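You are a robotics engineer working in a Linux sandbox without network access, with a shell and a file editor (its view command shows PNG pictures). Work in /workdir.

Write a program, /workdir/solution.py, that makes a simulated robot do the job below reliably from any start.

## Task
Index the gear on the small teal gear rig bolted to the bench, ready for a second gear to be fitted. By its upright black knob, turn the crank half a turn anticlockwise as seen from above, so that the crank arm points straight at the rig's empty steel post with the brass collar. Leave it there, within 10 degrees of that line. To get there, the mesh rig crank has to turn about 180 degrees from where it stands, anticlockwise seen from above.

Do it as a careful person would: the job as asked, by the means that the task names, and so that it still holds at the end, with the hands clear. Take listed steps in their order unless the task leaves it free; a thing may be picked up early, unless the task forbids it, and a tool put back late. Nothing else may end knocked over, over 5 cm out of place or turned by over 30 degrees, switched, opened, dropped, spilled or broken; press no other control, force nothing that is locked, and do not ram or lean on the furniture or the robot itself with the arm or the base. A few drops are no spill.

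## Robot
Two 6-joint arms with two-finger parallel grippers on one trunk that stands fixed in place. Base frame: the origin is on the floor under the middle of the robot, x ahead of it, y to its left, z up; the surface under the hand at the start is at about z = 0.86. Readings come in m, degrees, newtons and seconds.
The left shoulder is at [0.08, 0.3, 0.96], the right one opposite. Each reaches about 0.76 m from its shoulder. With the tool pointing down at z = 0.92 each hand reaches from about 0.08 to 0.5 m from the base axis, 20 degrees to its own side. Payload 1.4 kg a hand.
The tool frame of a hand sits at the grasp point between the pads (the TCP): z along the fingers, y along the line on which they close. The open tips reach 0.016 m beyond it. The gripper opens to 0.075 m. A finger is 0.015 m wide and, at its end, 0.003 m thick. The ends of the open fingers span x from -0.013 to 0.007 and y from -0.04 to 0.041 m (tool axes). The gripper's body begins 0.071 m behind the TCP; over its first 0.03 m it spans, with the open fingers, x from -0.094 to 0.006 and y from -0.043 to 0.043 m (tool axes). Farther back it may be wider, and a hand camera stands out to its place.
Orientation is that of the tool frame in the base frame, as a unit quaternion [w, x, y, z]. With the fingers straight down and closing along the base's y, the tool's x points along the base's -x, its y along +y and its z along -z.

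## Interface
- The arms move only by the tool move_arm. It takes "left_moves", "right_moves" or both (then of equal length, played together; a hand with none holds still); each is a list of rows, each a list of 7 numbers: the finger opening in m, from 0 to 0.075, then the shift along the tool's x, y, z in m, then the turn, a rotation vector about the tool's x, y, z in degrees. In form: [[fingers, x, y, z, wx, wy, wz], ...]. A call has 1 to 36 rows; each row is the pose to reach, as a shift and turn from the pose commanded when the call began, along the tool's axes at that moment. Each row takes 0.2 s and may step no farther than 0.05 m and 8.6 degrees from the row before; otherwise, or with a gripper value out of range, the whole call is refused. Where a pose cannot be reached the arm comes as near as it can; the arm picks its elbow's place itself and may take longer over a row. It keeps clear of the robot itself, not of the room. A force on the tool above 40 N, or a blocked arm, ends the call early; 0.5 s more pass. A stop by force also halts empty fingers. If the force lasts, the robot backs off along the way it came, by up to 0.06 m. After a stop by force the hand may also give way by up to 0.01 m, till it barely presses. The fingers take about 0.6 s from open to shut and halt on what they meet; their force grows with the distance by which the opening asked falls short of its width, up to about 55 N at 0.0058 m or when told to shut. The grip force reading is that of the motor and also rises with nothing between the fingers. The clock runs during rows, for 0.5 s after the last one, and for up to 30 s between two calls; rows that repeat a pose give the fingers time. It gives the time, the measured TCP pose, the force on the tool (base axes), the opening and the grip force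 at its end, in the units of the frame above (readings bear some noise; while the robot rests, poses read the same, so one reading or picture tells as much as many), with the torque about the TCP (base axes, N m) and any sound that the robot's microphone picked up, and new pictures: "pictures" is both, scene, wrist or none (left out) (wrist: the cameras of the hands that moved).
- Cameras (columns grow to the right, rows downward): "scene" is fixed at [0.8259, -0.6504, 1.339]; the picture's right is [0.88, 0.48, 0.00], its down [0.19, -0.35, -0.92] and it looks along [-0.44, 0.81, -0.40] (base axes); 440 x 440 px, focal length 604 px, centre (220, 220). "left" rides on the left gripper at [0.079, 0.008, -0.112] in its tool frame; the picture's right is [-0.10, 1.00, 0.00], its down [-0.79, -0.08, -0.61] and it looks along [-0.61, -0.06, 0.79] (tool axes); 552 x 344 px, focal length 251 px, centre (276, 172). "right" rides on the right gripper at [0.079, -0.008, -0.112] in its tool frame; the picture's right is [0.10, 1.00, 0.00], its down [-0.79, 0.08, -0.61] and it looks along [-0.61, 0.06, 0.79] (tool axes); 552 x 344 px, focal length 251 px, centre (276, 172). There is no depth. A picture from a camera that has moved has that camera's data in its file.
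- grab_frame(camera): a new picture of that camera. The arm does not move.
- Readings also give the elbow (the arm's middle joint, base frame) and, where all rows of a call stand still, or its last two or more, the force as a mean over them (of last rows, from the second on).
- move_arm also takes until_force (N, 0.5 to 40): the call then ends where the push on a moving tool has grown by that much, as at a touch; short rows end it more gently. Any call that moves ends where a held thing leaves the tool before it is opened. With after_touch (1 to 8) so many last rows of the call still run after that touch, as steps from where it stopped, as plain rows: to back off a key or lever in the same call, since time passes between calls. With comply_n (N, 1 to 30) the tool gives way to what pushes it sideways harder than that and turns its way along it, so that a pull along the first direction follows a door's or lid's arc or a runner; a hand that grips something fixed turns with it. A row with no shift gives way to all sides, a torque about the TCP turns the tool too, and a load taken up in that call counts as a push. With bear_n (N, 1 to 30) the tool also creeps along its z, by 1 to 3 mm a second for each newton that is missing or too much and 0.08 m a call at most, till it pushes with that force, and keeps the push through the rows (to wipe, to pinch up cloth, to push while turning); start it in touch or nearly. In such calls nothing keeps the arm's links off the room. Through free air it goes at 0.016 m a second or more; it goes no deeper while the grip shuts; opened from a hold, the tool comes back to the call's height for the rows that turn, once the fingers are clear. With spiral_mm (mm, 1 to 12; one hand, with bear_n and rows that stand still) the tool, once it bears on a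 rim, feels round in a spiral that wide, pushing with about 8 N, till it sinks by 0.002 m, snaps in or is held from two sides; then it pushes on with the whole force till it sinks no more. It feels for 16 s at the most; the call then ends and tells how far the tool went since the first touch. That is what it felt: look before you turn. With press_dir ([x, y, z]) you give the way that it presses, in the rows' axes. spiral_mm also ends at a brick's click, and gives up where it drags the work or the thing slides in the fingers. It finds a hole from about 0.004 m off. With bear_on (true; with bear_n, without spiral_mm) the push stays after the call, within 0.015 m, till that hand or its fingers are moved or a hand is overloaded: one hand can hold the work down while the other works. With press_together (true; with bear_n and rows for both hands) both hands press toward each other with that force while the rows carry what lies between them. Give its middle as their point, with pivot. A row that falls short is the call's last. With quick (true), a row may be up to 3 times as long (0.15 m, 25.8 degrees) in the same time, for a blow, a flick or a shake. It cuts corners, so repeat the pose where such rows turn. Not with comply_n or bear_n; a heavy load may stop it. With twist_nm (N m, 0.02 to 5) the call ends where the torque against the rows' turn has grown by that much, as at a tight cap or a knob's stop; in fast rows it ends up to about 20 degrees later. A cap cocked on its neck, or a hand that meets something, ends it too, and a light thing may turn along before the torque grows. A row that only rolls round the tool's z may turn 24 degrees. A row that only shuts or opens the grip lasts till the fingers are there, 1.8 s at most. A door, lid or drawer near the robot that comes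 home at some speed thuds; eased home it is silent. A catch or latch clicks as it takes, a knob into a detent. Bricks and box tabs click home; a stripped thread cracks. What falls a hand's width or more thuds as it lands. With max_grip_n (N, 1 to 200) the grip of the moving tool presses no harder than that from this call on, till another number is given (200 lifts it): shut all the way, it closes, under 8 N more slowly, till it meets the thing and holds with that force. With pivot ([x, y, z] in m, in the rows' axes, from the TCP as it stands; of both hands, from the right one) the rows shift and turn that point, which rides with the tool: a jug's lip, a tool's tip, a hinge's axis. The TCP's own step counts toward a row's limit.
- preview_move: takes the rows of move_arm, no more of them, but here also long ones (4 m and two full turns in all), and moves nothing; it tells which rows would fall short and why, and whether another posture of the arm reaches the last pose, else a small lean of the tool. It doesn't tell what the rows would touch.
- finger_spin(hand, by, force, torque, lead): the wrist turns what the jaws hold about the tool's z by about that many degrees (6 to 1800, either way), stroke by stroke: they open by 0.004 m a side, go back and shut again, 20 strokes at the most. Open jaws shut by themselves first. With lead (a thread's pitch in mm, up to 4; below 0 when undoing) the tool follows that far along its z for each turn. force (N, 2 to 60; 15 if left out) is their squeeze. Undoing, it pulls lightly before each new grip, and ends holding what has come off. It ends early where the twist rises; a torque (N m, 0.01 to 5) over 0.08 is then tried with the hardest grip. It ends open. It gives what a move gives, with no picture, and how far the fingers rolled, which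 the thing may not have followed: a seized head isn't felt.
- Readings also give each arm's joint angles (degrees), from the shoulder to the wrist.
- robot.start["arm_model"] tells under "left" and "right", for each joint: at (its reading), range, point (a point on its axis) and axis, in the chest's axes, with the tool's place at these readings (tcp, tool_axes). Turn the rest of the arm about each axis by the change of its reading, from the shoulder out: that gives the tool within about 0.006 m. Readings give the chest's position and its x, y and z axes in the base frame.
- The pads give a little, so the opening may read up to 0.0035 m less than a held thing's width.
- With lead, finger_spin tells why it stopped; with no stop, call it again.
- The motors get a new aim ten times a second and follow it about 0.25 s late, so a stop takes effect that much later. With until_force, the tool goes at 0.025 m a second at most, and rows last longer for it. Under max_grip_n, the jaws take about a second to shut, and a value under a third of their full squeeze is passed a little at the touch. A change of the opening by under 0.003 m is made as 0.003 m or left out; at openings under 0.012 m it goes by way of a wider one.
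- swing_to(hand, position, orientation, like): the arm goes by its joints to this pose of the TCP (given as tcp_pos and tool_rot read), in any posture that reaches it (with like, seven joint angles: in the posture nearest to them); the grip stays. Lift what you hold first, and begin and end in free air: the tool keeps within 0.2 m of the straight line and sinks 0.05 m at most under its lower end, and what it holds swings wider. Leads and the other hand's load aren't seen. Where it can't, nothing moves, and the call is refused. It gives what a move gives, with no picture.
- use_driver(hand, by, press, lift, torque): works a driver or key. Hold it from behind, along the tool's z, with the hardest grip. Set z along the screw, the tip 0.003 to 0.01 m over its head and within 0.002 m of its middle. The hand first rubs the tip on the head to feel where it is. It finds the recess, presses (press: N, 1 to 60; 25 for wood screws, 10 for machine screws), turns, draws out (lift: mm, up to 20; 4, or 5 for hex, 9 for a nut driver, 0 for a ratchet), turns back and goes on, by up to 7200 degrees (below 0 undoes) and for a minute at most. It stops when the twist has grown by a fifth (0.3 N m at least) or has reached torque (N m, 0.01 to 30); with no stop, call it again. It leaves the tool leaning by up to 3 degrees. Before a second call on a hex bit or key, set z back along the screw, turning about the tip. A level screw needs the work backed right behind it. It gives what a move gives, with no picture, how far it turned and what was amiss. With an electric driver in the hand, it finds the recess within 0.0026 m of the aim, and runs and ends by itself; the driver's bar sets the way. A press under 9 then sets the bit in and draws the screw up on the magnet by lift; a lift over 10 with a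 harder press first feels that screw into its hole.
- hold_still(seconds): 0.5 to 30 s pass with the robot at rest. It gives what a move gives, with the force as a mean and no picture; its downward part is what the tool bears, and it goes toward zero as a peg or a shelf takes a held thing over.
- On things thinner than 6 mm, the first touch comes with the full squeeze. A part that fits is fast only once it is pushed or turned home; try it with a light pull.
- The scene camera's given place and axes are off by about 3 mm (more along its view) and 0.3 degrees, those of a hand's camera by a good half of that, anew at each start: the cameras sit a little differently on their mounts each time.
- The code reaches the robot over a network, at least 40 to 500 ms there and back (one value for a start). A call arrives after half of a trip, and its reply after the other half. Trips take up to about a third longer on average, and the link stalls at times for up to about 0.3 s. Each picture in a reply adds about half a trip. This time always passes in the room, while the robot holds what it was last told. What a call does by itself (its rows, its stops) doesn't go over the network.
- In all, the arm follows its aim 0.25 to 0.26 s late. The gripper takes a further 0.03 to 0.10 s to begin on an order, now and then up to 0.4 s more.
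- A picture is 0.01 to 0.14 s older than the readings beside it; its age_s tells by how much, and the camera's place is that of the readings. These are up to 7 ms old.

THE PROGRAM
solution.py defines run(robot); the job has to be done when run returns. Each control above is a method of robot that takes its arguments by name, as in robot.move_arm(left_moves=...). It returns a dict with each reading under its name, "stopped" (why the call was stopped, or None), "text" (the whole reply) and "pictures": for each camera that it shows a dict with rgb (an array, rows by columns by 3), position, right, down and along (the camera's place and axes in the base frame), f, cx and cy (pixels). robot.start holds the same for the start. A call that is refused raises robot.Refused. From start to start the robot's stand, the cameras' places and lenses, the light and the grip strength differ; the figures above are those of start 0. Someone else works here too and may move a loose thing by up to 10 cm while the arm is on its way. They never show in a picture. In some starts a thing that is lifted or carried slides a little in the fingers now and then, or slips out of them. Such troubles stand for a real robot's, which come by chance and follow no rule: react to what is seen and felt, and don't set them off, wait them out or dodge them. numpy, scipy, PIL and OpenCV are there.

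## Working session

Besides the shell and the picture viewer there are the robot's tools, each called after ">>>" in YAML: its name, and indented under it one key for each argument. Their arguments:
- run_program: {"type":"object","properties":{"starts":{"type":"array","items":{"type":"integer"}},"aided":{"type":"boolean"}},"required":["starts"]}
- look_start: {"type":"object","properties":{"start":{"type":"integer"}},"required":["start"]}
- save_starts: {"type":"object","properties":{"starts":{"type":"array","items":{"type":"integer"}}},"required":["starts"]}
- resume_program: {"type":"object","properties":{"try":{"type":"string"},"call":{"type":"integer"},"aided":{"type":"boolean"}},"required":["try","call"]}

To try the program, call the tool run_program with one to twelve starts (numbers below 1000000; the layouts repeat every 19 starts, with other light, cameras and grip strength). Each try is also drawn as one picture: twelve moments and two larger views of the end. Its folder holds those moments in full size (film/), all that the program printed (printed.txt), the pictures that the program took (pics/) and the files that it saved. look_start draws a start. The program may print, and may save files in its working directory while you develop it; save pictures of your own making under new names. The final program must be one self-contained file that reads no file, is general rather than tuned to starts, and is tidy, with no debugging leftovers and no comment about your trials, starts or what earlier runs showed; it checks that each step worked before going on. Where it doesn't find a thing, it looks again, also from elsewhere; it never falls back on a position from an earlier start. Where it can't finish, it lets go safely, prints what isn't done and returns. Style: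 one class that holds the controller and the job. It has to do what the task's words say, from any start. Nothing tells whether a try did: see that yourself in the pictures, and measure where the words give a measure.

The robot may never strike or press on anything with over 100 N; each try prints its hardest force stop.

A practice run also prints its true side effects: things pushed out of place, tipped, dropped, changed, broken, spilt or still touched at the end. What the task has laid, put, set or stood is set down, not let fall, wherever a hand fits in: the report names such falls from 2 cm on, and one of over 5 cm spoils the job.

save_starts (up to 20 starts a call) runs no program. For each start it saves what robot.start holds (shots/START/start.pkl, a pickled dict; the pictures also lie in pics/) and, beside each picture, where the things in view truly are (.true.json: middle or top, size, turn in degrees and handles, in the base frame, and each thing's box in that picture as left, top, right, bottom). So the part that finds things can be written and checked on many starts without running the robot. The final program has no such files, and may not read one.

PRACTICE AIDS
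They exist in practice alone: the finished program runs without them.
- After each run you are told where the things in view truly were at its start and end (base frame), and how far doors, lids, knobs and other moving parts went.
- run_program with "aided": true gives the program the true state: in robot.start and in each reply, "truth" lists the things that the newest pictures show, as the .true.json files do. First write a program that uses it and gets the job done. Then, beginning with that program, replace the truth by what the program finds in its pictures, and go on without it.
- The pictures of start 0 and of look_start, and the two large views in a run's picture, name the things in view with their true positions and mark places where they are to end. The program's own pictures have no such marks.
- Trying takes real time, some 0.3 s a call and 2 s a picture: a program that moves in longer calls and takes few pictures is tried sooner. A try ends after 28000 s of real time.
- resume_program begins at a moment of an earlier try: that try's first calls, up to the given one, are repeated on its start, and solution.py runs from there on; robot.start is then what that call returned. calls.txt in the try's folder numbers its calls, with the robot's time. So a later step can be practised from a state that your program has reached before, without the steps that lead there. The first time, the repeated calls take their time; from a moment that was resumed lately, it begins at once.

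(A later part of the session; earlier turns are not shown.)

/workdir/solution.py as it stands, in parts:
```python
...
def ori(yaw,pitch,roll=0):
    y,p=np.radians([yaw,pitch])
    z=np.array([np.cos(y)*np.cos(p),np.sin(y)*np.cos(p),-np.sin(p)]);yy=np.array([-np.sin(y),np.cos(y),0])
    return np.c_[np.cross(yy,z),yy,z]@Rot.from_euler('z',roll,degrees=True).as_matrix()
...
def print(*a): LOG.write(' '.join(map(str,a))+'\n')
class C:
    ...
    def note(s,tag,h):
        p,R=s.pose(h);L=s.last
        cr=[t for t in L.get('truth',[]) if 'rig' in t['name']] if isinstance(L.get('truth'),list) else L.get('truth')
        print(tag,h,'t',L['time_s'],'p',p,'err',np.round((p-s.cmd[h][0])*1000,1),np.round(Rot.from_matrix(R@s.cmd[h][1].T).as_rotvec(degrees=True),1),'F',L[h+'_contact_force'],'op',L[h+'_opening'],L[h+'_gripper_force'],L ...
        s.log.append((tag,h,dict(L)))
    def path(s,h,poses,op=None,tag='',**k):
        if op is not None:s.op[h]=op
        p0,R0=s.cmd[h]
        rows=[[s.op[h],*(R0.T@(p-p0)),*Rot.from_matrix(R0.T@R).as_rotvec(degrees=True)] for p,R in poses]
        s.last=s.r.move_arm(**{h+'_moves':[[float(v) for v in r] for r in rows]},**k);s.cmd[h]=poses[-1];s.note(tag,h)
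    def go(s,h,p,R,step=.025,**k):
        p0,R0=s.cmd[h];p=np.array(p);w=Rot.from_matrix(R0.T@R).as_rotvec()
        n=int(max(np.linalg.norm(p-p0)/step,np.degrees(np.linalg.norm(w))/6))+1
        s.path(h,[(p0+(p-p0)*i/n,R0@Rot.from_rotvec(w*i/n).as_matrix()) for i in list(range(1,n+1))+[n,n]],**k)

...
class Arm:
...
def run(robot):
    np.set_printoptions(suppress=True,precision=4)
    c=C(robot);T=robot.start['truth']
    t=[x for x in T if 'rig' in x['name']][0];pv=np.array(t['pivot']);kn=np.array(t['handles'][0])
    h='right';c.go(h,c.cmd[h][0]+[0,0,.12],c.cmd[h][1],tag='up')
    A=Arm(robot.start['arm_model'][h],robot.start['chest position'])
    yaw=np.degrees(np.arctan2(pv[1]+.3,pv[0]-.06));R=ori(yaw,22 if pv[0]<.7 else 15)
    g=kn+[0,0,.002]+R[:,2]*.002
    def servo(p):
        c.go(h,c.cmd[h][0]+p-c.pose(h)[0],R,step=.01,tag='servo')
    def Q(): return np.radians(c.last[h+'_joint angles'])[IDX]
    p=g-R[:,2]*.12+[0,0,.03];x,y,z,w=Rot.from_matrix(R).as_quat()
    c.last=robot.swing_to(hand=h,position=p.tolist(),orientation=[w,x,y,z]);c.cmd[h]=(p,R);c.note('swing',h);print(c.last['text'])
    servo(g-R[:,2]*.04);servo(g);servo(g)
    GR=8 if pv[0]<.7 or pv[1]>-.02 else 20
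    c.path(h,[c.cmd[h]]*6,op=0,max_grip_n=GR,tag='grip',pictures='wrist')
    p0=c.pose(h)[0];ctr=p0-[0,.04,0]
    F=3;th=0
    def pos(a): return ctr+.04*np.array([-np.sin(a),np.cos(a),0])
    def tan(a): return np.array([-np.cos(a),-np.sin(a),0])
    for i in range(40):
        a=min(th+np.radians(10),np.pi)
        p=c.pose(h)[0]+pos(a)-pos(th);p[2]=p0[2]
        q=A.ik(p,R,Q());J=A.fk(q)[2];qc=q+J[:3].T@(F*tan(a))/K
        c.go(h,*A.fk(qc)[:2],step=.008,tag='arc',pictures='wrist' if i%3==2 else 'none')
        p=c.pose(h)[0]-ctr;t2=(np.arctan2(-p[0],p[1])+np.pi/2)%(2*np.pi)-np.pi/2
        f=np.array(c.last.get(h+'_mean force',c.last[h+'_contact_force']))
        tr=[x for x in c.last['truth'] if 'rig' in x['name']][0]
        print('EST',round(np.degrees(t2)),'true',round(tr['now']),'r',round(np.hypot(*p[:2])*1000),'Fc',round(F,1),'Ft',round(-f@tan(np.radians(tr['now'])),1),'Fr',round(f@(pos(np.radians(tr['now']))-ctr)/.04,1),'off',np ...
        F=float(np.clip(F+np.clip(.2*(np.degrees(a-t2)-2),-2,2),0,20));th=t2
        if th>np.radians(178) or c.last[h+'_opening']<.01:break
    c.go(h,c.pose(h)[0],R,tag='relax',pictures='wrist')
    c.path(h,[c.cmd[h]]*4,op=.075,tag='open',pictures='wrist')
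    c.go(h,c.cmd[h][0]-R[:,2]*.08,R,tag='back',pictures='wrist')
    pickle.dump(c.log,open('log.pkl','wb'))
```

View /tmp/m.png

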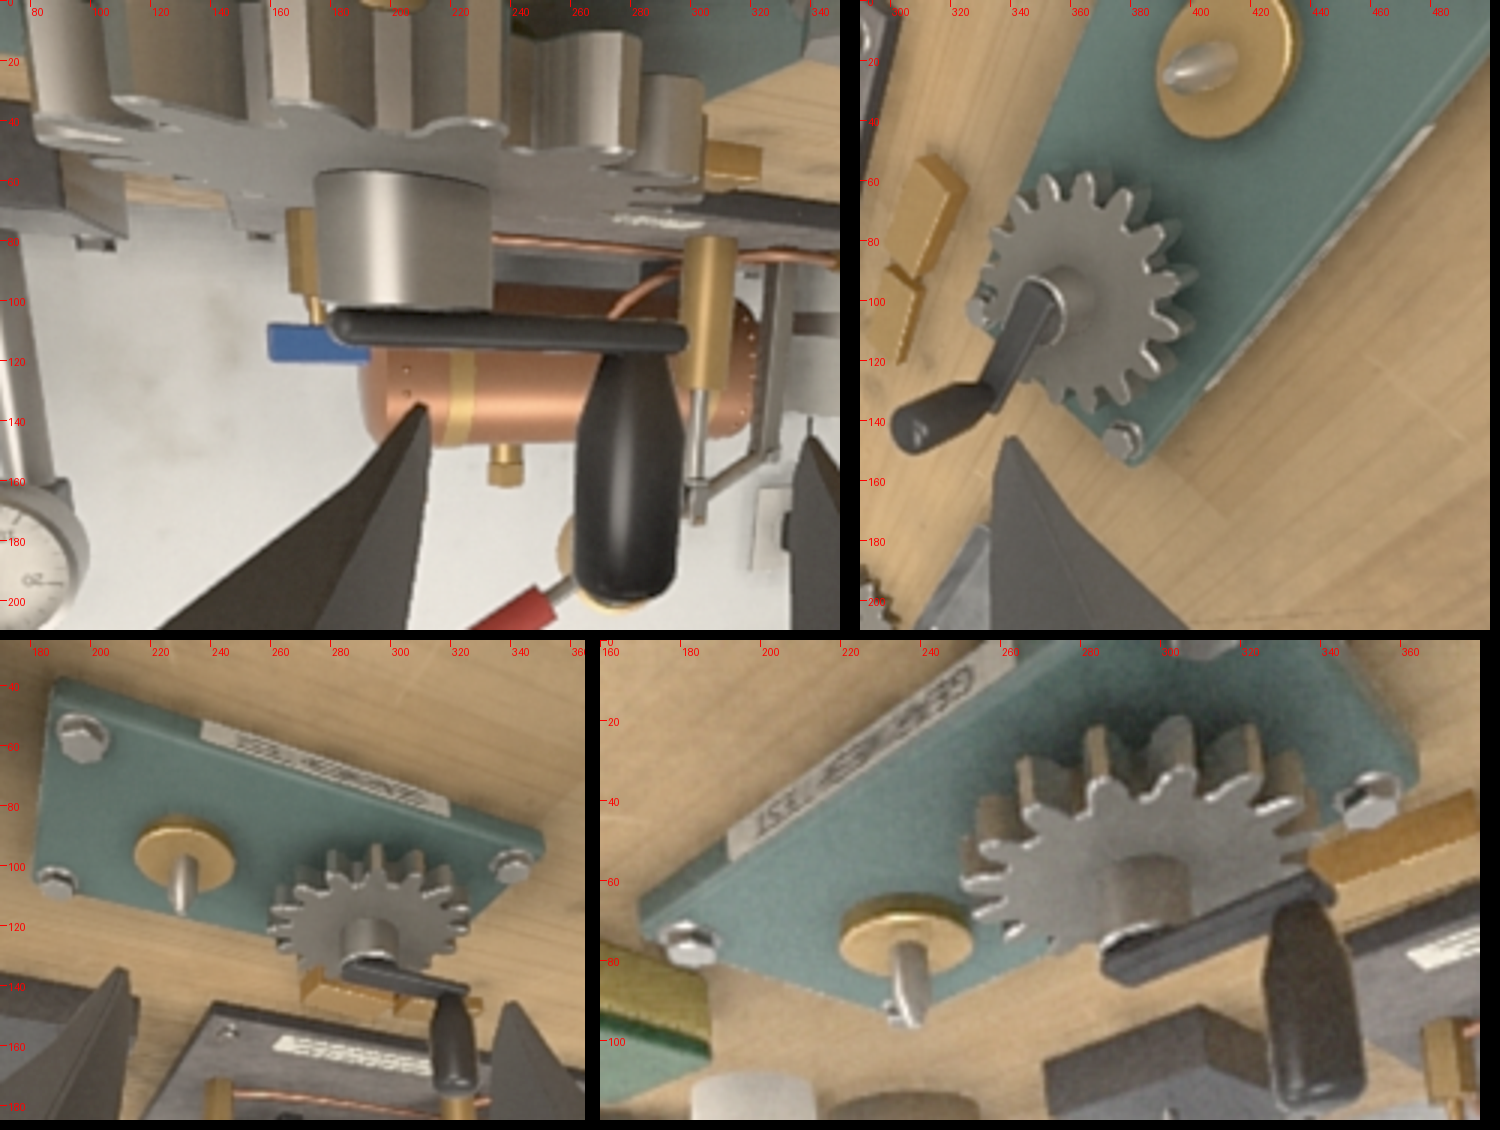

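```bash
cd /workdir; cat > dev/shape.py <<'E'
import numpy as np, cv2, json, pickle
from PIL import Image
from scipy.spatial.transform import Rotation as Rot
from scipy.ndimage import map_coordinates
from scipy.optimize import least_squares
TEAL,BRASS,STEEL,BLACK,HAND=1,2,3,4,5
P0=dict(x0=-55,x1=140,w=55,h=12,bx0=-43,bx1=128,by=43,br=8,bh=6,post=80,cr=19,ch=20,pr=5,ph=42,g0=22,g1=34,root=34,tip=45,tw0=5,tw1=2,phase=0,hr=12,a0=52,a1=58,ab=8,af=48,aw=7,k0=6,k1=10.5,kz=20,k2=10.5,kz2=44,k3=7,kt=48)
def lathe(x,y,prof,n=24):
    a=np.arange(n)*2*np.pi/n
    return np.array([[x+r*np.cos(t),y+r*np.sin(t),z] for r,z in prof for t in a])
def box(x0,x1,w,z0,z1,c=1.):
    return np.array([[x,y,z] for xs,ys,zs in(((x0,x1),(-w+c,w-c),(z0+c,z1-c)),((x0+c,x1-c),(-w,w),(z0+c,z1-c)),((x0+c,x1-c),(-w+c,w-c),(z0,z1))) for x in xs for y in ys for z in zs])
def rz(a): return Rot.from_euler('z',a).as_matrix()
def parts(p):
    class o: pass
    o.__dict__;[setattr(o,k,v) for k,v in p.items()]
    L=[(TEAL,0,box(o.x0,o.x1,o.w,0,o.h,2))]
    L+=[(STEEL,0,lathe(x,y,[(o.br,o.h),(o.br,o.h+1.5),(o.br-2,o.h+o.bh)],12)) for x in(o.bx0,o.bx1) for y in(-o.by,o.by)]
    L+=[(BRASS,0,lathe(o.post,0,[(o.cr,o.h),(o.cr,o.ch)])),(STEEL,0,lathe(o.post,0,[(o.pr,o.ch),(o.pr,o.ph-10),(1.5,o.ph)],12))]
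    L+=[(STEEL,1,lathe(0,0,[(o.root,o.g0),(o.root,o.g1)],32))]
    T=np.array([[r,s*w,z] for r,w in((o.root-1,o.tw0),(40,3.8),(o.tip,o.tw1)) for s in(-1,1) for z in(o.g0,o.g1)])
    L+=[(STEEL,1,T@rz(np.radians(o.phase+22.5*i)).T) for i in range(16)]
    L+=[(STEEL,1,lathe(0,0,[(o.hr,o.g1),(o.hr,o.a0)])),(BLACK,1,box(-o.ab,o.af,o.aw,o.a0,o.a1,1.5))]
    L+=[(BLACK,1,lathe(40,0,[(o.k0,o.a1),(o.k1,o.a1+o.kz),(o.k2,o.a1+o.kz2),(o.k3,o.a1+o.kt)]))]
    return [(m,t,v/1000) for m,t,v in L]
def load(f):
    c=json.load(open(f+'.json'));c['rgb']=np.array(Image.open(f+'.png').convert('RGB'));return c
def proj(c,P):
    d=(P-c['position'])@np.array([c['right'],c['down'],c['along']]).T
    return d[:,:2]/np.maximum(d[:,2:],.01)*c['f']+[c['cx']-.5,c['cy']-.5]
def world(pose,V,turns):
    R,t,a=pose
    return np.where(np.reshape(turns,(-1,1)),V@rz(a).T,V)@R.T+t
def moved(pose,d): return Rot.from_rotvec(d[:3]).as_matrix()@pose[0],pose[1]+d[3:6],pose[2]+d[6]
def channels(c):
    im=c['rgb'].astype(float);lum=im.mean(2)
    T=((im[...,1]+im[...,2])/2-im[...,0])/(cv2.GaussianBlur(lum,(0,0),3)+20)
    return {TEAL:T*3,BRASS:-T*3,STEEL:-T*3,BLACK:-np.sqrt(lum)/5}
def contour(c,pose,L):
    H,W=c['rgb'].shape[:2];lab=np.zeros((H,W),np.uint8);S=[];off=0
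    for m,tn,V in L:
        uv=proj(c,world(pose,V,tn));h=cv2.convexHull(uv.astype('f4'),returnPoints=False)[:,0]
        cv2.fillConvexPoly(lab,np.round(uv[h]*16).astype('i4'),m,shift=4)
        h2=np.roll(h,-1);e=uv[h2]-uv[h];ln=np.hypot(*e.T)+1e-9;cum=np.r_[0,np.cumsum(ln)]
        s=np.arange(.7,cum[-1],1.5);k=np.searchsorted(cum,s)-1;lam=(s-cum[k])/ln[k]
        S.append(np.c_[off+h[k],off+h2[k],lam,uv[h[k]]+lam[:,None]*e[k],e[k,1]/ln[k],-e[k,0]/ln[k],np.full(len(s),m),np.full(len(s),tn)]);off+=len(V)
    if 'mask' in c: lab[c['mask']]=HAND
    S=np.vstack(S)
    def at(d):
        q=S[:,3:5]+d*S[:,5:7];return map_coordinates(lab,q.T[::-1],order=0,cval=HAND)
    i,o1,o2=at(-1),at(1.3),at(2.5);m=S[:,7]
    ok=(i==m)&(o1<m)&(o2<m)&((m==BLACK)|((o1==(m!=TEAL))&(o2==o1)))
    return S[ok]
def search(ch,S,reach):
    s=np.arange(-reach-1,reach+1.01,.5);q=S[:,None,3:5]+s[None,:,None]*S[:,None,5:7];prof=np.zeros(q.shape[:2])
    for m in ch:
        k=S[:,7]==m;prof[k]=map_coordinates(ch[m],[q[k,:,1],q[k,:,0]],order=1,mode='nearest')
    g=prof[:,:-4]+prof[:,1:-3]-prof[:,3:-1]-prof[:,4:];s=s[2:-2]
    j=np.clip(np.argmax(g*np.exp(-.5*(s/reach)**2),1),1,len(s)-2);r=np.arange(len(S));a,b,cc=g[r,j-1],g[r,j],g[r,j+1]
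    return s[j]+.5*np.clip(.5*(a-cc)/np.minimum(a-2*b+cc,-1e-6),-1,1),np.clip(b/.6,0,1)
def pts(S,L):
    V=np.vstack([v for _,_,v in L]);return V[S[:,0].astype(int)]*(1-S[:,2:3])+V[S[:,1].astype(int)]*S[:,2:3]
def fit(c,pose,L,reaches,sig):
    ch=channels(c);tot=np.zeros(7)
    for reach in reaches:
        S=contour(c,pose,L);d,w=search(ch,S,reach);X=pts(S,L)
        J=np.array([((proj(c,world(moved(pose,e*1e-5),X,S[:,8]))-S[:,3:5])*S[:,5:7]).sum(1) for e in np.eye(7)]).T
        J0=((proj(c,world(pose,X,S[:,8]))-S[:,3:5])*S[:,5:7]).sum(1);J=(J-J0[:,None])/1e-5;d=d-J0
        x=np.zeros(7)
        for it in range(6):
            ww=w/(1+((d-J@x)/(reach/(2 if it<2 else 4)))**2)/reach
            x=np.linalg.solve((J.T*ww)@J+np.diag(1/sig**2),(J.T*ww)@d-tot/sig**2)
        pose=moved(pose,x);tot+=x
    return pose
def overlay(c,pose,L,z=4,size=(130,100)):
    S=contour(c,pose,L);m=(S[:,3:5].min(0)+S[:,3:5].max(0))/2;x0,y0=(m-size).astype(int)
    im=np.array(Image.fromarray(c['rgb']).crop((x0,y0,x0+2*size[0],y0+2*size[1])).resize((2*size[0]*z,2*size[1]*z),Image.BICUBIC))
    for mm,tn,V in L:
        uv=(proj(c,world(pose,V,tn))+.5-[x0,y0])*z-.5
        if len(V) in(48,36) and mm==STEEL: cv2.polylines(im,[np.round(cv2.convexHull(uv.astype('f4'))).astype('i4')],True,(255,255,0),1)
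    for u,v in (S[:,3:5]+.5-[x0,y0])*z-.5: cv2.circle(im,(round(u),round(v)),1,(255,0,0),-1)
    return im
def truepose(piv,now=0): return rz(-np.pi/2),np.array([piv[0],piv[1],.86]),np.radians(180+now)
def pivot(s): return [x for x in json.load(open(f'shots/{s}/pics/000_scene.true.json'))['things'] if 'rig' in x['name']][0]['pivot']
if __name__=='__main__':
    L=parts(P0);ims=[]
    for s in(0,4,11,15):
        c=load(f'shots/{s}/pics/000_scene');ims.append(overlay(c,truepose(pivot(s)),L,3,(100,90)))
    Image.fromarray(np.vstack([np.hstack(ims[:2]),np.hstack(ims[2:])])).save('/tmp/m.png')
E
python3 dev/shape.py
```

```text
(no output)
```

View /tmp/m.png

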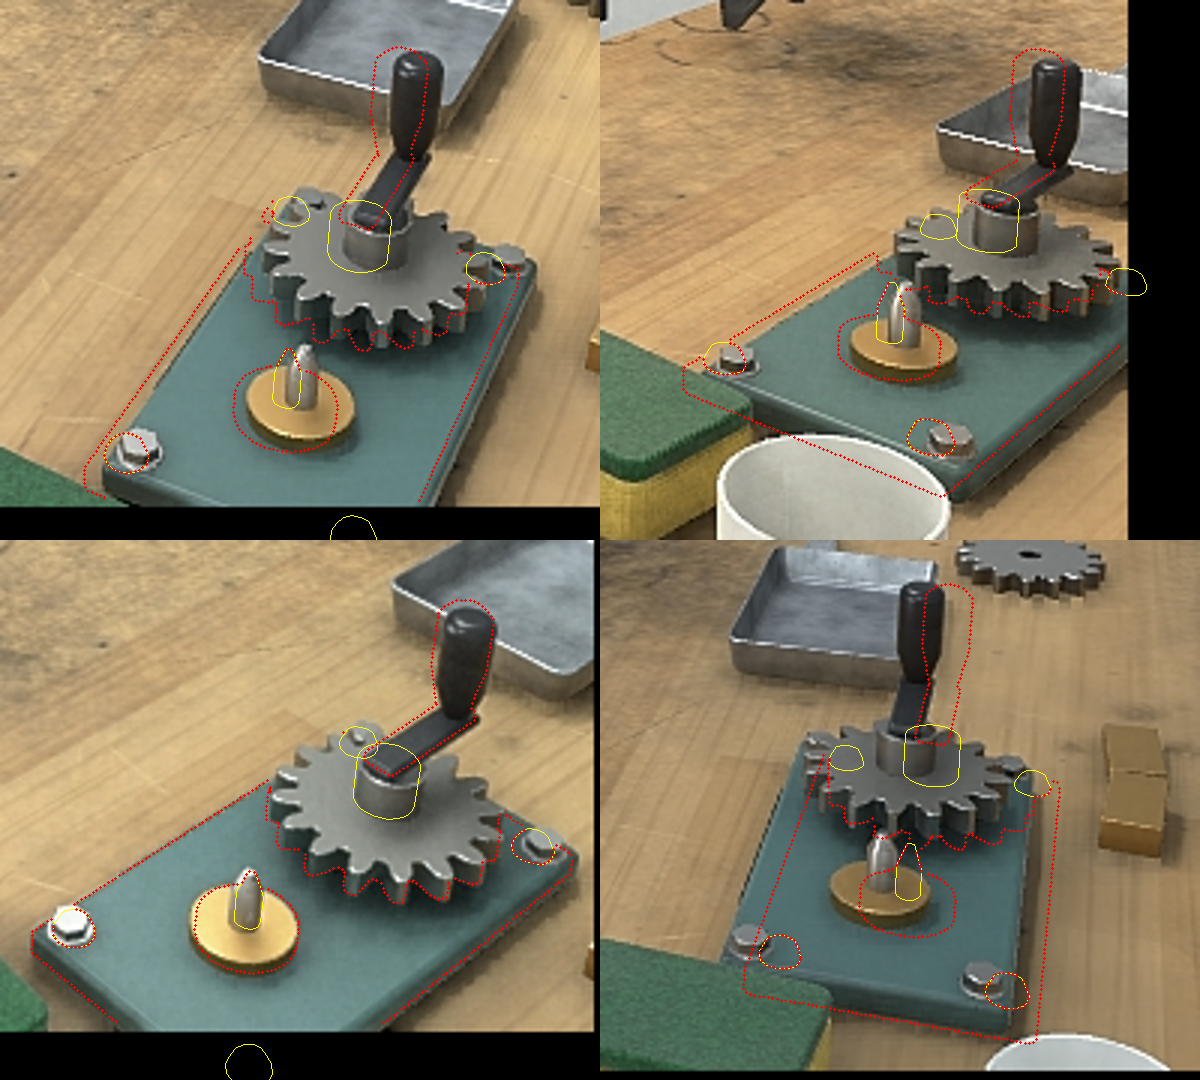

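```bash
cd /workdir; python3 - <<'E'
s=open('solution.py').read()
s=s.replace("""    p=g-R[:,2]*.12+[0,0,.03];x,y,z,w=Rot.from_matrix(R).as_quat()
    c.last=robot.swing_to(hand=h,position=p.tolist(),orientation=[w,x,y,z]);c.cmd[h]=(p,R);c.note('swing',h);print(c.last['text'])
    servo(g-R[:,2]*.04);servo(g);servo(g)
""","""    def swing(p,R,tag):
        x,y,z,w=Rot.from_matrix(R).as_quat()
        c.last=robot.swing_to(hand=h,position=p.tolist(),orientation=[w,x,y,z]);c.cmd[h]=(p,R);c.path(h,[c.cmd[h]],tag=tag,pictures='wrist')
    u=ori(yaw,0)[:,2];b=np.array([.06,-.3,0])
    def looks():
        swing(b+u*.53+[0,0,1.02],ori(yaw-4,54),'lookA')
        swing(b+u*.575+[0,0,1.08],ori(yaw+8,42,-60),'lookB')
        swing(b+u*.53+[0,0,1.09],ori(yaw-14,48,60),'lookC')
    swing(b+u*.42+[0,0,1.04],ori(yaw,65),'survey')
    looks()
    swing(g-u*.09+[0,0,.02],R,'pre')
    def servo(p,**k):
        c.go(h,c.cmd[h][0]+p-c.pose(h)[0],R,step=.01,tag='servo',**k)
    servo(g-u*.05,pictures='wrist');servo(g);servo(g,pictures='wrist')
""")
s=s.replace("g=kn+[0,0,.002]+R[:,2]*.002","g=kn+[0,0,.012]")
s=s.replace("GR=8 if pv[0]<.7 or pv[1]>-.02 else 20","GR=10")
s=s.replace("qc=q+J[:3].T@(F*tan(a))/K","qc=q+J[:3].T@(F*tan(th))/K")
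s=s.replace("""p=c.pose(h)[0]-ctr;t2=""","""p=c.pose(h)[0]-ctr;fv=F*tan(th)@R[:,1];p-=R[:,1]*(.004*np.tanh(fv/3)+.0004*fv);t2=""")
s=s.replace("""    c.go(h,c.cmd[h][0]-R[:,2]*.08,R,tag='back',pictures='wrist')
""","""    c.go(h,c.cmd[h][0]-u*.09+[0,0,.02],R,tag='back',pictures='wrist')
    looks()
""")
open('solution.py','w').write(s)
E
```

```text
(no output)
```

>>> run_program:
  starts: [1,3,4,5,9,12]
  aided: true

```text
start 1: the program ran to its end; ended at 78 s after 47 calls; force stops 0; side effects: none; picture: runs/007_start1/film.png
truly, at the start (base frame, m): mesh rig crank middle [0.71, 0.009, 0.9], turned to 0.0 degrees (shut 0.0, open 360.0); ink pad middle [0.51, -0.4, 0.868], turned -90.0 degrees; 15 mm spanner middle [0.62, 0.405, 0.864], turned -88.0 degrees; steel parts tray middle [0.65, 0.22, 0.871], turned -90.0 degrees; sponge middle [0.655, -0.2, 0.876]; bench scale tare button middle [0.644, -0.465, 0.879], slid to -0.0 (shut 0.0, open 0.002); bench scale middle [0.73, -0.41, 0.869], turned -90.0 degrees; new change gear middle [0.75, 0.35, 0.866], turned -90.0 degrees; steel tender panel middle [0.65, 0.59, 0.861], turned -90.0 degrees; job card middle [0.68, -0.58, 0.861], turned -87.0 degrees
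truly, at the end (base frame, m): mesh rig crank middle [0.713, -0.005, 0.9], turned to 207.7 degrees (shut 0.0, open 360.0); 15 mm spanner middle [0.62, 0.405, 0.864], turned -88.0 degrees; sponge middle [0.655, -0.2, 0.876]; steel parts tray middle [0.65, 0.22, 0.871], turned -90.0 degrees; thick slide block middle [0.81, 0.038, 0.867], turned -95.0 degrees; new change gear middle [0.75, 0.35, 0.866], turned -90.0 degrees; pot of small nuts middle [0.79, -0.27, 0.898], turned -90.0 degrees; gauge lifting knob middle [0.916, -0.115, 1.041], slid to -0.0 (shut 0.0, open 0.024); thin slide block middle [0.81, 0.1, 0.865], turned -86.0 degrees; ink pad middle [0.51, -0.4, 0.868], turned -90.0 degrees; steel tender panel middle [0.65, 0.59, 0.861], turned -90.0 degrees; test pump lever middle [0.915, 0.097, 1.052], turned to -0.0 degrees (shut 0.0, open 40.0); bench scale middle [0.73, -0.41, 0.869], turned -90.0 degrees; weighing dish middle [0.88, -0.26, 0.878], turned -90.0 degrees; bench scale tare button middle [0.644, -0.465, 0.879], slid to -0.0 (shut 0.0, open 0.002); let-off valve middle [0.962, 0.005, 0.93], turned to 0.0 degrees (shut 0.0, open 90.0)
truly, parts that move: mesh rig crank turns from 0 (shut) to 360 (open) degrees: 0 at the start, 0 to 207.7 on the way, 207.7 at the end; bench scale tare button slides from 0 (shut) to 2 (open) mm: -0 at the start, -0 to -0 on the way, -0 at the end; test pump lever turns from 0 (shut) to 40 (open) degrees: -0 at the start, -0 to -0 on the way, -0 at the end; let-off valve turns from 0 (shut) to 90 (open) degrees: 0 at the start, 0 to 0 on the way, 0 at the end; pump ram slides from 0 (shut) to 32 (open) mm: 0 at the start, 0 to 0 on the way, 0 at the end; gauge lifting knob slides from 0 (shut) to 24 (open) mm: -0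 at the start, -0 to -0 on the way, -0 at the end; gauge needle turns from 0 (shut) to 350 (open) degrees: -0 at the start, -0 to -0 on the way, -0 at the end; degreaser spray trigger turns from 0 (shut) to 20 (open) degrees: -0 at the start, -0 to -0 on the way, -0 at the end

start 3: the program ran to its end; ended at 68 s after 42 calls; force stops 0; side effects: none; picture: runs/007_start3/film.png
truly, at the start (base frame, m): mesh rig crank middle [0.66, -0.041, 0.9], turned to 0.0 degrees (shut 0.0, open 360.0); ink pad middle [0.46, -0.45, 0.868], turned -90.0 degrees; 15 mm spanner middle [0.57, 0.355, 0.864], turned -88.0 degrees; sponge middle [0.605, -0.25, 0.876]; steel parts tray middle [0.6, 0.17, 0.871], turned -90.0 degrees; bench scale tare button middle [0.594, -0.515, 0.879], slid to -0.0 (shut 0.0, open 0.002); new change gear middle [0.7, 0.3, 0.866], turned -90.0 degrees; steel tender panel middle [0.6, 0.54, 0.861], turned -90.0 degrees; bench scale middle [0.68, -0.46, 0.869], turned -90.0 degrees; oily eccentric middle [0.73, 0.52, 0.868], turned -40.0 degrees; job card middle [0.63, -0.63, 0.861], turned -87.0 degrees; thin slide block middle [0.76, 0.05, 0.865], turned -86.0 degrees; sanding block middle [0.605, 0.695, 0.875], turned -2.0 degrees
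truly, at the end (base frame, m): mesh rig crank middle [0.659, -0.055, 0.9], turned to 168.8 degrees (shut 0.0, open 360.0); 15 mm spanner middle [0.57, 0.355, 0.864], turned -88.0 degrees; steel parts tray middle [0.6, 0.17, 0.871], turned -90.0 degrees; sponge middle [0.605, -0.25, 0.876]; new change gear middle [0.7, 0.3, 0.866], turned -90.0 degrees; thick slide block middle [0.76, -0.012, 0.867], turned -95.0 degrees; steel tender panel middle [0.6, 0.54, 0.861], turned -90.0 degrees; gauge lifting knob middle [0.866, -0.165, 1.041], slid to -0.0 (shut 0.0, open 0.024); thin slide block middle [0.76, 0.05, 0.865], turned -86.0 degrees; test pump lever middle [0.865, 0.047, 1.052], turned to -0.0 degrees (shut 0.0, open 40.0); pot of small nuts middle [0.74, -0.32, 0.898], turned -90.0 degrees; oily eccentric middle [0.73, 0.52, 0.868], turned -40.0 degrees; let-off valve middle [0.912, -0.045, 0.93], turned to 0.0 degrees (shut 0.0, open 90.0); pump ram middle [0.865, 0.13, 0.973], slid to 0.0 (shut 0.0, open 0.032); weighing dish middle [0.83, -0.31, 0.878], turned -90.0 degrees; sanding block middle [0.605, 0.695, 0.875], turned -2.0 degrees
truly, parts that move: mesh rig crank turns from 0 (shut) to 360 (open) degrees: 0 at the start, 0 to 168.8 on the way, 168.8 at the end; bench scale tare button slides from 0 (shut) to 2 (open) mm: -0 at the start, -0 to -0 on the way, -0 at the end; test pump lever turns from 0 (shut) to 40 (open) degrees: -0 at the start, -0 to -0 on the way, -0 at the end; let-off valve turns from 0 (shut) to 90 (open) degrees: 0 at the start, 0 to 0 on the way, 0 at the end; pump ram slides from 0 (shut) to 32 (open) mm: 0 at the start, 0 to 0 on the way, 0 at the end; gauge lifting knob slides from 0 (shut) to 24 (open) mm: -0 at the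 start, -0 to -0 on the way, -0 at the end; gauge needle turns from 0 (shut) to 350 (open) degrees: -0 at the start, -0 to -0 on the way, -0 at the end; degreaser spray trigger turns from 0 (shut) to 20 (open) degrees: -0 at the start, -0 to -0 on the way, -0 at the end

start 4: the program ran to its end; ended at 69 s after 40 calls; force stops 0; side effects: none; picture: runs/007_start4/film.png
truly, at the start (base frame, m): mesh rig crank middle [0.71, 0.009, 0.9], turned to 0.0 degrees (shut 0.0, open 360.0); ink pad middle [0.51, -0.4, 0.868], turned -90.0 degrees; 15 mm spanner middle [0.62, 0.405, 0.864], turned -88.0 degrees; steel parts tray middle [0.65, 0.22, 0.871], turned -90.0 degrees; sponge middle [0.655, -0.2, 0.876]; bench scale tare button middle [0.644, -0.465, 0.879], slid to -0.0 (shut 0.0, open 0.002); bench scale middle [0.73, -0.41, 0.869], turned -90.0 degrees; steel tender panel middle [0.65, 0.59, 0.861], turned -90.0 degrees; pot of small nuts middle [0.79, -0.27, 0.898], turned -90.0 degrees; job card middle [0.68, -0.58, 0.861], turned -87.0 degrees
truly, at the end (base frame, m): mesh rig crank middle [0.708, -0.005, 0.9], turned to 162.8 degrees (shut 0.0, open 360.0); 15 mm spanner middle [0.62, 0.405, 0.864], turned -88.0 degrees; steel parts tray middle [0.65, 0.22, 0.871], turned -90.0 degrees; sponge middle [0.655, -0.2, 0.876]; thick slide block middle [0.81, 0.038, 0.867], turned -95.0 degrees; pot of small nuts middle [0.79, -0.27, 0.898], turned -90.0 degrees; gauge lifting knob middle [0.916, -0.115, 1.041], slid to -0.0 (shut 0.0, open 0.024); steel tender panel middle [0.65, 0.59, 0.861], turned -90.0 degrees; thin slide block middle [0.81, 0.1, 0.865], turned -86.0 degrees; ink pad middle [0.51, -0.4, 0.868],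 turned -90.0 degrees; test pump lever middle [0.915, 0.097, 1.052], turned to -0.0 degrees (shut 0.0, open 40.0); bench scale middle [0.73, -0.41, 0.869], turned -90.0 degrees; weighing dish middle [0.88, -0.26, 0.878], turned -90.0 degrees
truly, parts that move: mesh rig crank turns from 0 (shut) to 360 (open) degrees: 0 at the start, 0 to 162.8 on the way, 162.8 at the end; bench scale tare button slides from 0 (shut) to 2 (open) mm: -0 at the start, -0 to -0 on the way, -0 at the end; test pump lever turns from 0 (shut) to 40 (open) degrees: -0 at the start, -0 to -0 on the way, -0 at the end; let-off valve turns from 0 (shut) to 90 (open) degrees: 0 at the start, 0 to 0 on the way, 0 at the end; gauge lifting knob slides from 0 (shut) to 24 (open) mm: -0 at the start, -0 to -0 on the way, -0 at the end; pump ram slides from 0 (shut) to 32 (open) mm: 0 at the start, 0 to 0 on the way, 0 at the end; gauge needle turns from 0 (shut) to 350 (open) degrees: -0 at the start, -0 to -0 on the way, -0 at the end; degreaser spray trigger turns from 0 (shut) to 20 (open) degrees: -0 at the start, -0 to -0 on the way, -0 at the end

start 5: the program ran to its end; ended at 81 s after 47 calls; force stops 0; side effects: none; picture: runs/007_start5/film.png
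truly, at the start (base frame, m): mesh rig crank middle [0.71, -0.041, 0.9], turned to 0.0 degrees (shut 0.0, open 360.0); ink pad middle [0.51, -0.45, 0.868], turned -90.0 degrees; 15 mm spanner middle [0.62, 0.355, 0.864], turned -88.0 degrees; steel parts tray middle [0.65, 0.17, 0.871], turned -90.0 degrees; top tool chest drawer middle [0.516, 0.11, 0.665], slid to 0.0 (shut 0.0, open 0.375); bench scale tare button middle [0.644, -0.515, 0.879], slid to -0.0 (shut 0.0, open 0.002); steel tender panel middle [0.65, 0.54, 0.861], turned -90.0 degrees; new change gear middle [0.75, 0.3, 0.866], turned -90.0 degrees; bench scale middle [0.73, -0.46, 0.869], turned -90.0 degrees; vice jaw middle [0.34, -0.67, 0.93], slid to 0.0 (shut 0.0, open 0.08); pot of small nuts middle [0.79, -0.32, 0.898], turned -90.0 degrees; vice screw bar middle [0.265, -0.67, 0.906], turned to 0.0 degrees (shut 0.0, open 200.0); second tool chest drawer middle [0.516, 0.11, 0.549], slid to 0.0 (shut 0.0, open 0.375); job card middle [0.68, -0.63, 0.861], turned -87.0 degrees
truly, at the end (base frame, m): mesh rig crank middle [0.714, -0.054, 0.9], turned to 211.3 degrees (shut 0.0, open 360.0); 15 mm spanner middle [0.62, 0.355, 0.864], turned -88.0 degrees; sponge middle [0.655, -0.25, 0.876]; steel parts tray middle [0.65, 0.17, 0.871], turned -90.0 degrees; top tool chest drawer middle [0.516, 0.11, 0.665], slid to 0.0 (shut 0.0, open 0.375); thick slide block middle [0.81, -0.012, 0.867], turned -95.0 degrees; steel tender panel middle [0.65, 0.54, 0.861], turned -90.0 degrees; new change gear middle [0.75, 0.3, 0.866], turned -90.0 degrees; gauge lifting knob middle [0.916, -0.165, 1.041], slid to -0.0 (shut 0.0, open 0.024); thin slide block middle [0.81, 0.05, 0.865], turned -86.0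 degrees; pot of small nuts middle [0.79, -0.32, 0.898], turned -90.0 degrees; test pump lever middle [0.915, 0.047, 1.052], turned to -0.0 degrees (shut 0.0, open 40.0); second tool chest drawer middle [0.516, 0.11, 0.549], slid to 0.0 (shut 0.0, open 0.375); ink pad middle [0.51, -0.45, 0.868], turned -90.0 degrees; weighing dish middle [0.88, -0.31, 0.878], turned -90.0 degrees; let-off valve middle [0.962, -0.045, 0.93], turned to 0.0 degrees (shut 0.0, open 90.0)
truly, parts that move: mesh rig crank turns from 0 (shut) to 360 (open) degrees: 0 at the start, 0 to 211.3 on the way, 211.3 at the end; top tool chest drawer slides from 0 (shut) to 375 (open) mm: 0 at the start, 0 to 0 on the way, 0 at the end; bench scale tare button slides from 0 (shut) to 2 (open) mm: -0 at the start, -0 to -0 on the way, -0 at the end; vice jaw slides from 0 (shut) to 80 (open) mm: 0 at the start, 0 to 0 on the way, 0 at the end; vice screw bar turns from 0 (shut) to 200 (open) degrees: 0 at the start, 0 to 0 on the way, 0 at the end; second tool chest drawer slides from 0 (shut) to 375 (open) mm: 0 at the start, 0 to 0 on the way, 0 at the end; gauge lifting knob slides from 0 (shut) to 24 (open) mm: -0 at the start, -0 to -0 on the way, -0 at the end; test pump lever turns from 0 (shut) to 40 (open) degrees: -0 at the start, -0 to -0 on the way, -0 at the end

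start 9: the program ran to its end; ended at 71 s after 46 calls; force stops 0; side effects: none; picture: runs/007_start9/film.png
truly, at the start (base frame, m): mesh rig crank middle [0.66, -0.041, 0.9], turned to 0.0 degrees (shut 0.0, open 360.0); ink pad middle [0.46, -0.45, 0.868], turned -90.0 degrees; 15 mm spanner middle [0.57, 0.355, 0.864], turned -88.0 degrees; sponge middle [0.605, -0.25, 0.876]; steel parts tray middle [0.6, 0.17, 0.871], turned -90.0 degrees; bench scale tare button middle [0.594, -0.515, 0.879], slid to -0.0 (shut 0.0, open 0.002); top tool chest drawer middle [0.466, 0.11, 0.665], slid to 0.0 (shut 0.0, open 0.375); new change gear middle [0.7, 0.3, 0.866], turned -90.0 degrees; steel tender panel middle [0.6, 0.54, 0.861], turned -90.0 degrees; bench scale middle [0.68, -0.46, 0.869], turned -90.0 degrees; vice jaw middle [0.29, -0.67, 0.93], slid to 0.0 (shut 0.0, open 0.08); second tool chest drawer middle [0.466, 0.11, 0.549], slid to 0.0 (shut 0.0, open 0.375); job card middle [0.63, -0.63, 0.861], turned -87.0 degrees; oily eccentric middle [0.73, 0.52, 0.868], turned -40.0 degrees; weighing dish middle [0.83, -0.31, 0.878], turned -90.0 degrees; thin slide block middle [0.76, 0.05, 0.865], turned -86.0 degrees
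truly, at the end (base frame, m): mesh rig crank middle [0.662, -0.055, 0.9], turned to 197.4 degrees (shut 0.0, open 360.0); 15 mm spanner middle [0.57, 0.355, 0.864], turned -88.0 degrees; steel parts tray middle [0.6, 0.17, 0.871], turned -90.0 degrees; sponge middle [0.605, -0.25, 0.876]; top tool chest drawer middle [0.466, 0.11, 0.665], slid to 0.0 (shut 0.0, open 0.375); thick slide block middle [0.76, -0.012, 0.867], turned -95.0 degrees; new change gear middle [0.7, 0.3, 0.866], turned -90.0 degrees; steel tender panel middle [0.6, 0.54, 0.861], turned -90.0 degrees; gauge lifting knob middle [0.866, -0.165, 1.041], slid to -0.0 (shut 0.0, open 0.024); thin slide block middle [0.76, 0.05, 0.865], turned -86.0 degrees; test pump lever middle [0.865, 0.047, 1.052], turned to -0.0 degrees (shut 0.0, open 40.0); pot of small nuts middle [0.74, -0.32, 0.898], turned -90.0 degrees; let-off valve middle [0.912, -0.045, 0.93], turned to 0.0 degrees (shut 0.0, open 90.0); second tool chest drawer middle [0.466, 0.11, 0.549], slid to 0.0 (shut 0.0, open 0.375); pump ram middle [0.865, 0.13, 0.973], slid to 0.0 (shut 0.0, open 0.032); oily eccentric middle [0.73, 0.52, 0.868], turned -40.0 degrees
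truly, parts that move: mesh rig crank turns from 0 (shut) to 360 (open) degrees: 0 at the start, -0.1 to 197.4 on the way, 197.4 at the end; bench scale tare button slides from 0 (shut) to 2 (open) mm: -0 at the start, -0 to -0 on the way, -0 at the end; top tool chest drawer slides from 0 (shut) to 375 (open) mm: 0 at the start, 0 to 0 on the way, 0 at the end; vice jaw slides from 0 (shut) to 80 (open) mm: 0 at the start, 0 to 0 on the way, 0 at the end; second tool chest drawer slides from 0 (shut) to 375 (open) mm: 0 at the start, 0 to 0 on the way, 0 at the end; gauge lifting knob slides from 0 (shut) to 24 (open) mm: -0 at the start, -0 to -0 on the way, -0 at the end; test pump lever turns from 0 (shut) to 40 (open) degrees: -0 at the start, -0 to -0 on the way, -0 at the end; let-off valve turns from 0 (shut) to 90 (open) degrees: 0 at the start, 0 to 0 on the way, 0 at the end

start 12: the program ran to its end; ended at 75 s after 50 calls; force stops 0; side effects: none; picture: runs/007_start12/film.png
truly, at the start (base frame, m): mesh rig crank middle [0.66, -0.041, 0.9], turned to 0.0 degrees (shut 0.0, open 360.0); ink pad middle [0.46, -0.45, 0.868], turned -90.0 degrees; 15 mm spanner middle [0.57, 0.355, 0.864], turned -88.0 degrees; steel parts tray middle [0.6, 0.17, 0.871], turned -90.0 degrees; bench scale tare button middle [0.594, -0.515, 0.879], slid to -0.0 (shut 0.0, open 0.002); top tool chest drawer middle [0.466, 0.11, 0.665], slid to 0.0 (shut 0.0, open 0.375); new change gear middle [0.7, 0.3, 0.866], turned -90.0 degrees; steel tender panel middle [0.6, 0.54, 0.861], turned -90.0 degrees; bench scale middle [0.68, -0.46, 0.869], turned -90.0 degrees; vice jaw middle [0.29, -0.67, 0.93], slid to 0.0 (shut 0.0, open 0.08);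 second tool chest drawer middle [0.466, 0.11, 0.549], slid to 0.0 (shut 0.0, open 0.375); oily eccentric middle [0.73, 0.52, 0.868], turned -40.0 degrees; job card middle [0.63, -0.63, 0.861], turned -87.0 degrees; weighing dish middle [0.83, -0.31, 0.878], turned -90.0 degrees
truly, at the end (base frame, m): mesh rig crank middle [0.663, -0.055, 0.9], turned to 202.7 degrees (shut 0.0, open 360.0); 15 mm spanner middle [0.57, 0.355, 0.864], turned -88.0 degrees; steel parts tray middle [0.6, 0.17, 0.871], turned -90.0 degrees; sponge middle [0.605, -0.25, 0.876]; top tool chest drawer middle [0.466, 0.11, 0.665], slid to 0.0 (shut 0.0, open 0.375); new change gear middle [0.7, 0.3, 0.866], turned -90.0 degrees; thick slide block middle [0.76, -0.012, 0.867], turned -95.0 degrees; steel tender panel middle [0.6, 0.54, 0.861], turned -90.0 degrees; gauge lifting knob middle [0.866, -0.165, 1.041], slid to -0.0 (shut 0.0, open 0.024); thin slide block middle [0.76, 0.05, 0.865], turned -86.0 degrees; pot of small nuts middle [0.74, -0.32, 0.898], turned -90.0 degrees; test pump lever middle [0.865, 0.047, 1.052], turned to -0.0 degrees (shut 0.0, open 40.0); let-off valve middle [0.912, -0.045, 0.93], turned to 0.0 degrees (shut 0.0, open 90.0); second tool chest drawer middle [0.466, 0.11, 0.549], slid to 0.0 (shut 0.0, open 0.375); oily eccentric middle [0.73, 0.52, 0.868], turned -40.0 degrees; pump ram middle [0.865, 0.13, 0.973], slid to 0.0 (shut 0.0, open 0.032)
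truly, parts that move: mesh rig crank turns from 0 (shut) to 360 (open) degrees: 0 at the start, 0 to 202.7 on the way, 202.7 at the end; bench scale tare button slides from 0 (shut) to 2 (open) mm: -0 at the start, -0 to -0 on the way, -0 at the end; top tool chest drawer slides from 0 (shut) to 375 (open) mm: 0 at the start, 0 to 0 on the way, 0 at the end; vice jaw slides from 0 (shut) to 80 (open) mm: 0 at the start, 0 to 0 on the way, 0 at the end; second tool chest drawer slides from 0 (shut) to 375 (open) mm: 0 at the start, 0 to 0 on the way, 0 at the end; gauge lifting knob slides from 0 (shut) to 24 (open) mm: -0 at the start, -0 to -0 on the way, -0 at the end; test pump lever turns from 0 (shut) to 40 (open) degrees: -0 at the start, -0 to -0 on the way, -0 at the end; let-off valve turns from 0 (shut) to 90 (open) degrees: 0 at the start, 0 to 0 on the way, 0 at the end
```

```bash
cd /workdir; cp solution.py dev/explore.py; for s in 1 3 4 5 9 12; do echo == $s; grep EST runs/007_start$s/dbg.txt | awk '{printf "%s/%s(F%s) ",$2,$4,$8}'; echo; grep EST runs/007_start$s/dbg.txt | sed -n '1p;$p'; done
python3 - <<'E'
import pickle
from PIL import Image,ImageDraw
W=Image.new('RGB',(552*3,344*3))
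L=[(t,d) for t,h,d in pickle.load(open(f'runs/007_start5/log.pkl','rb')) if d.get('pictures')]
sel=L[:5]+[L[-6]]+L[-3:]
for i,(t,d) in enumerate(sel):
    im=Image.fromarray(d['pictures']['right']['rgb']);ImageDraw.Draw(im).text((3,330),t,fill=(255,0,0));W.paste(im,(552*(i%3),344*(i//3)))
W.save('/tmp/m.png')
E
```

```text
== 1
8/3(F3) 14/6(F3.0) 21/14(F3.4) 26/19(F3.7) 33/24(F4.3) 39/32(F4.5) 46/38(F4.7) 50/42(F5.1) 57/49(F5.7) 64/56(F5.9) 72/63(F6.1) 80/71(F6.2) 84/75(F6.2) 89/80(F7.0) 98/92(F7.7) 124/125(F7.4) 130/130(F5.4) 131/132(F5.9) 132/132(F7.2) 139/144(F8.6) 152/170(F8.8) 158/180(F7.8) 185/208(F8.1) 
EST 8 true 3 r 42 Fc 3 Ft 11.0 Fr 3.2 off [  6. -12.   5.] z 0 12.3 0.19
EST 185 true 208 r 104 Fc 8.1 Ft 6.8 Fr -3.2 off [ 9. 55. 42.] z 12 5.4 0.04
== 3
4/2(F3) 9/6(F3.9) 16/12(F4.4) 24/18(F4.5) 31/24(F4.7) 39/32(F4.9) 46/37(F4.8) 53/44(F5.0) 60/51(F5.1) 66/57(F5.3) 75/66(F5.8) 81/73(F5.7) 87/80(F6.0) 108/111(F6.4) 127/136(F4.4) 132/140(F2.4) 134/142(F2.9) 160/169(F4.2) 
EST 4 true 2 r 41 Fc 3 Ft 9.6 Fr 2.9 off [11. -2.  4.] z 0 13.5 0.05
EST 160 true 169 r 68 Fc 4.2 Ft 4.9 Fr 1.9 off [ 7. 24. 27.] z 5 41.1 -0.02
== 4
7/5(F3) 15/12(F3.2) 21/16(F3.2) 27/22(F3.7) 33/27(F4.0) 41/34(F4.3) 48/39(F4.3) 54/45(F4.7) 60/51(F5.1) 65/55(F5.4) 70/61(F6.0) 76/67(F6.5) 81/72(F7.0) 87/78(F7.5) 96/91(F8.1) 156/163(F7.8) 
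EST 7 true 5 r 40 Fc 3 Ft 13.4 Fr 4.3 off [ 5. -1.  3.] z 0 12.4 0.14
EST 156 true 163 r 75 Fc 7.8 Ft -1.3 Fr -2.9 off [-8. 29. 29.] z -6 39.4 0.01
== 5
8/7(F3) 15/12(F3.1) 21/18(F3.3) 26/23(F3.7) 34/30(F4.1) 40/35(F4.1) 46/40(F4.5) 53/46(F5.0) 59/52(F5.2) 65/58(F5.7) 71/64(F6.0) 77/70(F6.4) 87/83(F6.8) 92/88(F6.4) 117/123(F7.0) 130/138(F5.0) 132/140(F4.1) 137/148(F5.2) 143/157(F5.8) 147/163(F6.3) 153/173(F7.0) 161/187(F7.4) 187/211(F7.4) 
EST 8 true 7 r 42 Fc 3 Ft 12.6 Fr 3.5 off [ 9. -4.  2.] z 0 8.8 0.08
EST 187 true 211 r 85 Fc 7.4 Ft 3.0 Fr -0.8 off [23. 49. 35.] z 22 39.9 -0.02
== 9
5/2(F3) 9/6(F3.6) 17/13(F4.3) 23/18(F4.5) 32/26(F4.8) 40/34(F4.6) 48/41(F4.7) 55/48(F4.6) 62/54(F4.7) 67/60(F5.1) 76/69(F5.6) 82/76(F5.5) 91/89(F5.8) 105/107(F5.5) 114/117(F4.4) 122/126(F4.1) 132/140(F4.2) 134/143(F3.9) 139/149(F5.0) 146/162(F5.7) 153/172(F5.8) 179/197(F6.1) 
EST 5 true 2 r 42 Fc 3 Ft 5.7 Fr 1.2 off [11. -8.  5.] z 0 12.2 0.16
EST 179 true 197 r 79 Fc 6.1 Ft 5.0 Fr -0.2 off [17. 35. 37.] z 18 31.2 0.11
== 12
5/3(F3) 11/10(F3.6) 17/16(F4.0) 23/21(F4.3) 30/29(F4.8) 36/34(F5.0) 43/40(F5.5) 52/49(F5.7) 58/54(F5.3) 65/61(F5.8) 72/68(F6.0) 79/75(F6.2) 88/86(F6.4) 96/94(F6.1) 116/121(F6.2) 123/127(F4.2) 132/140(F4.6) 134/141(F4.4) 139/148(F5.6) 145/158(F6.2) 149/163(F6.5) 156/175(F7.4) 160/180(F7.5) 168/192(F8.2) 175/199(F8.3) 178/203(F8.6) 
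EST 5 true 3 r 43 Fc 3 Ft 8.4 Fr 2.3 off [11. -9.  4.] z 1 11.2 0.16
EST 178 true 203 r 44 Fc 8.6 Ft 8.4 Fr -4.4 off [ 4.  1. 20.] z 0 13.4 0.15
```

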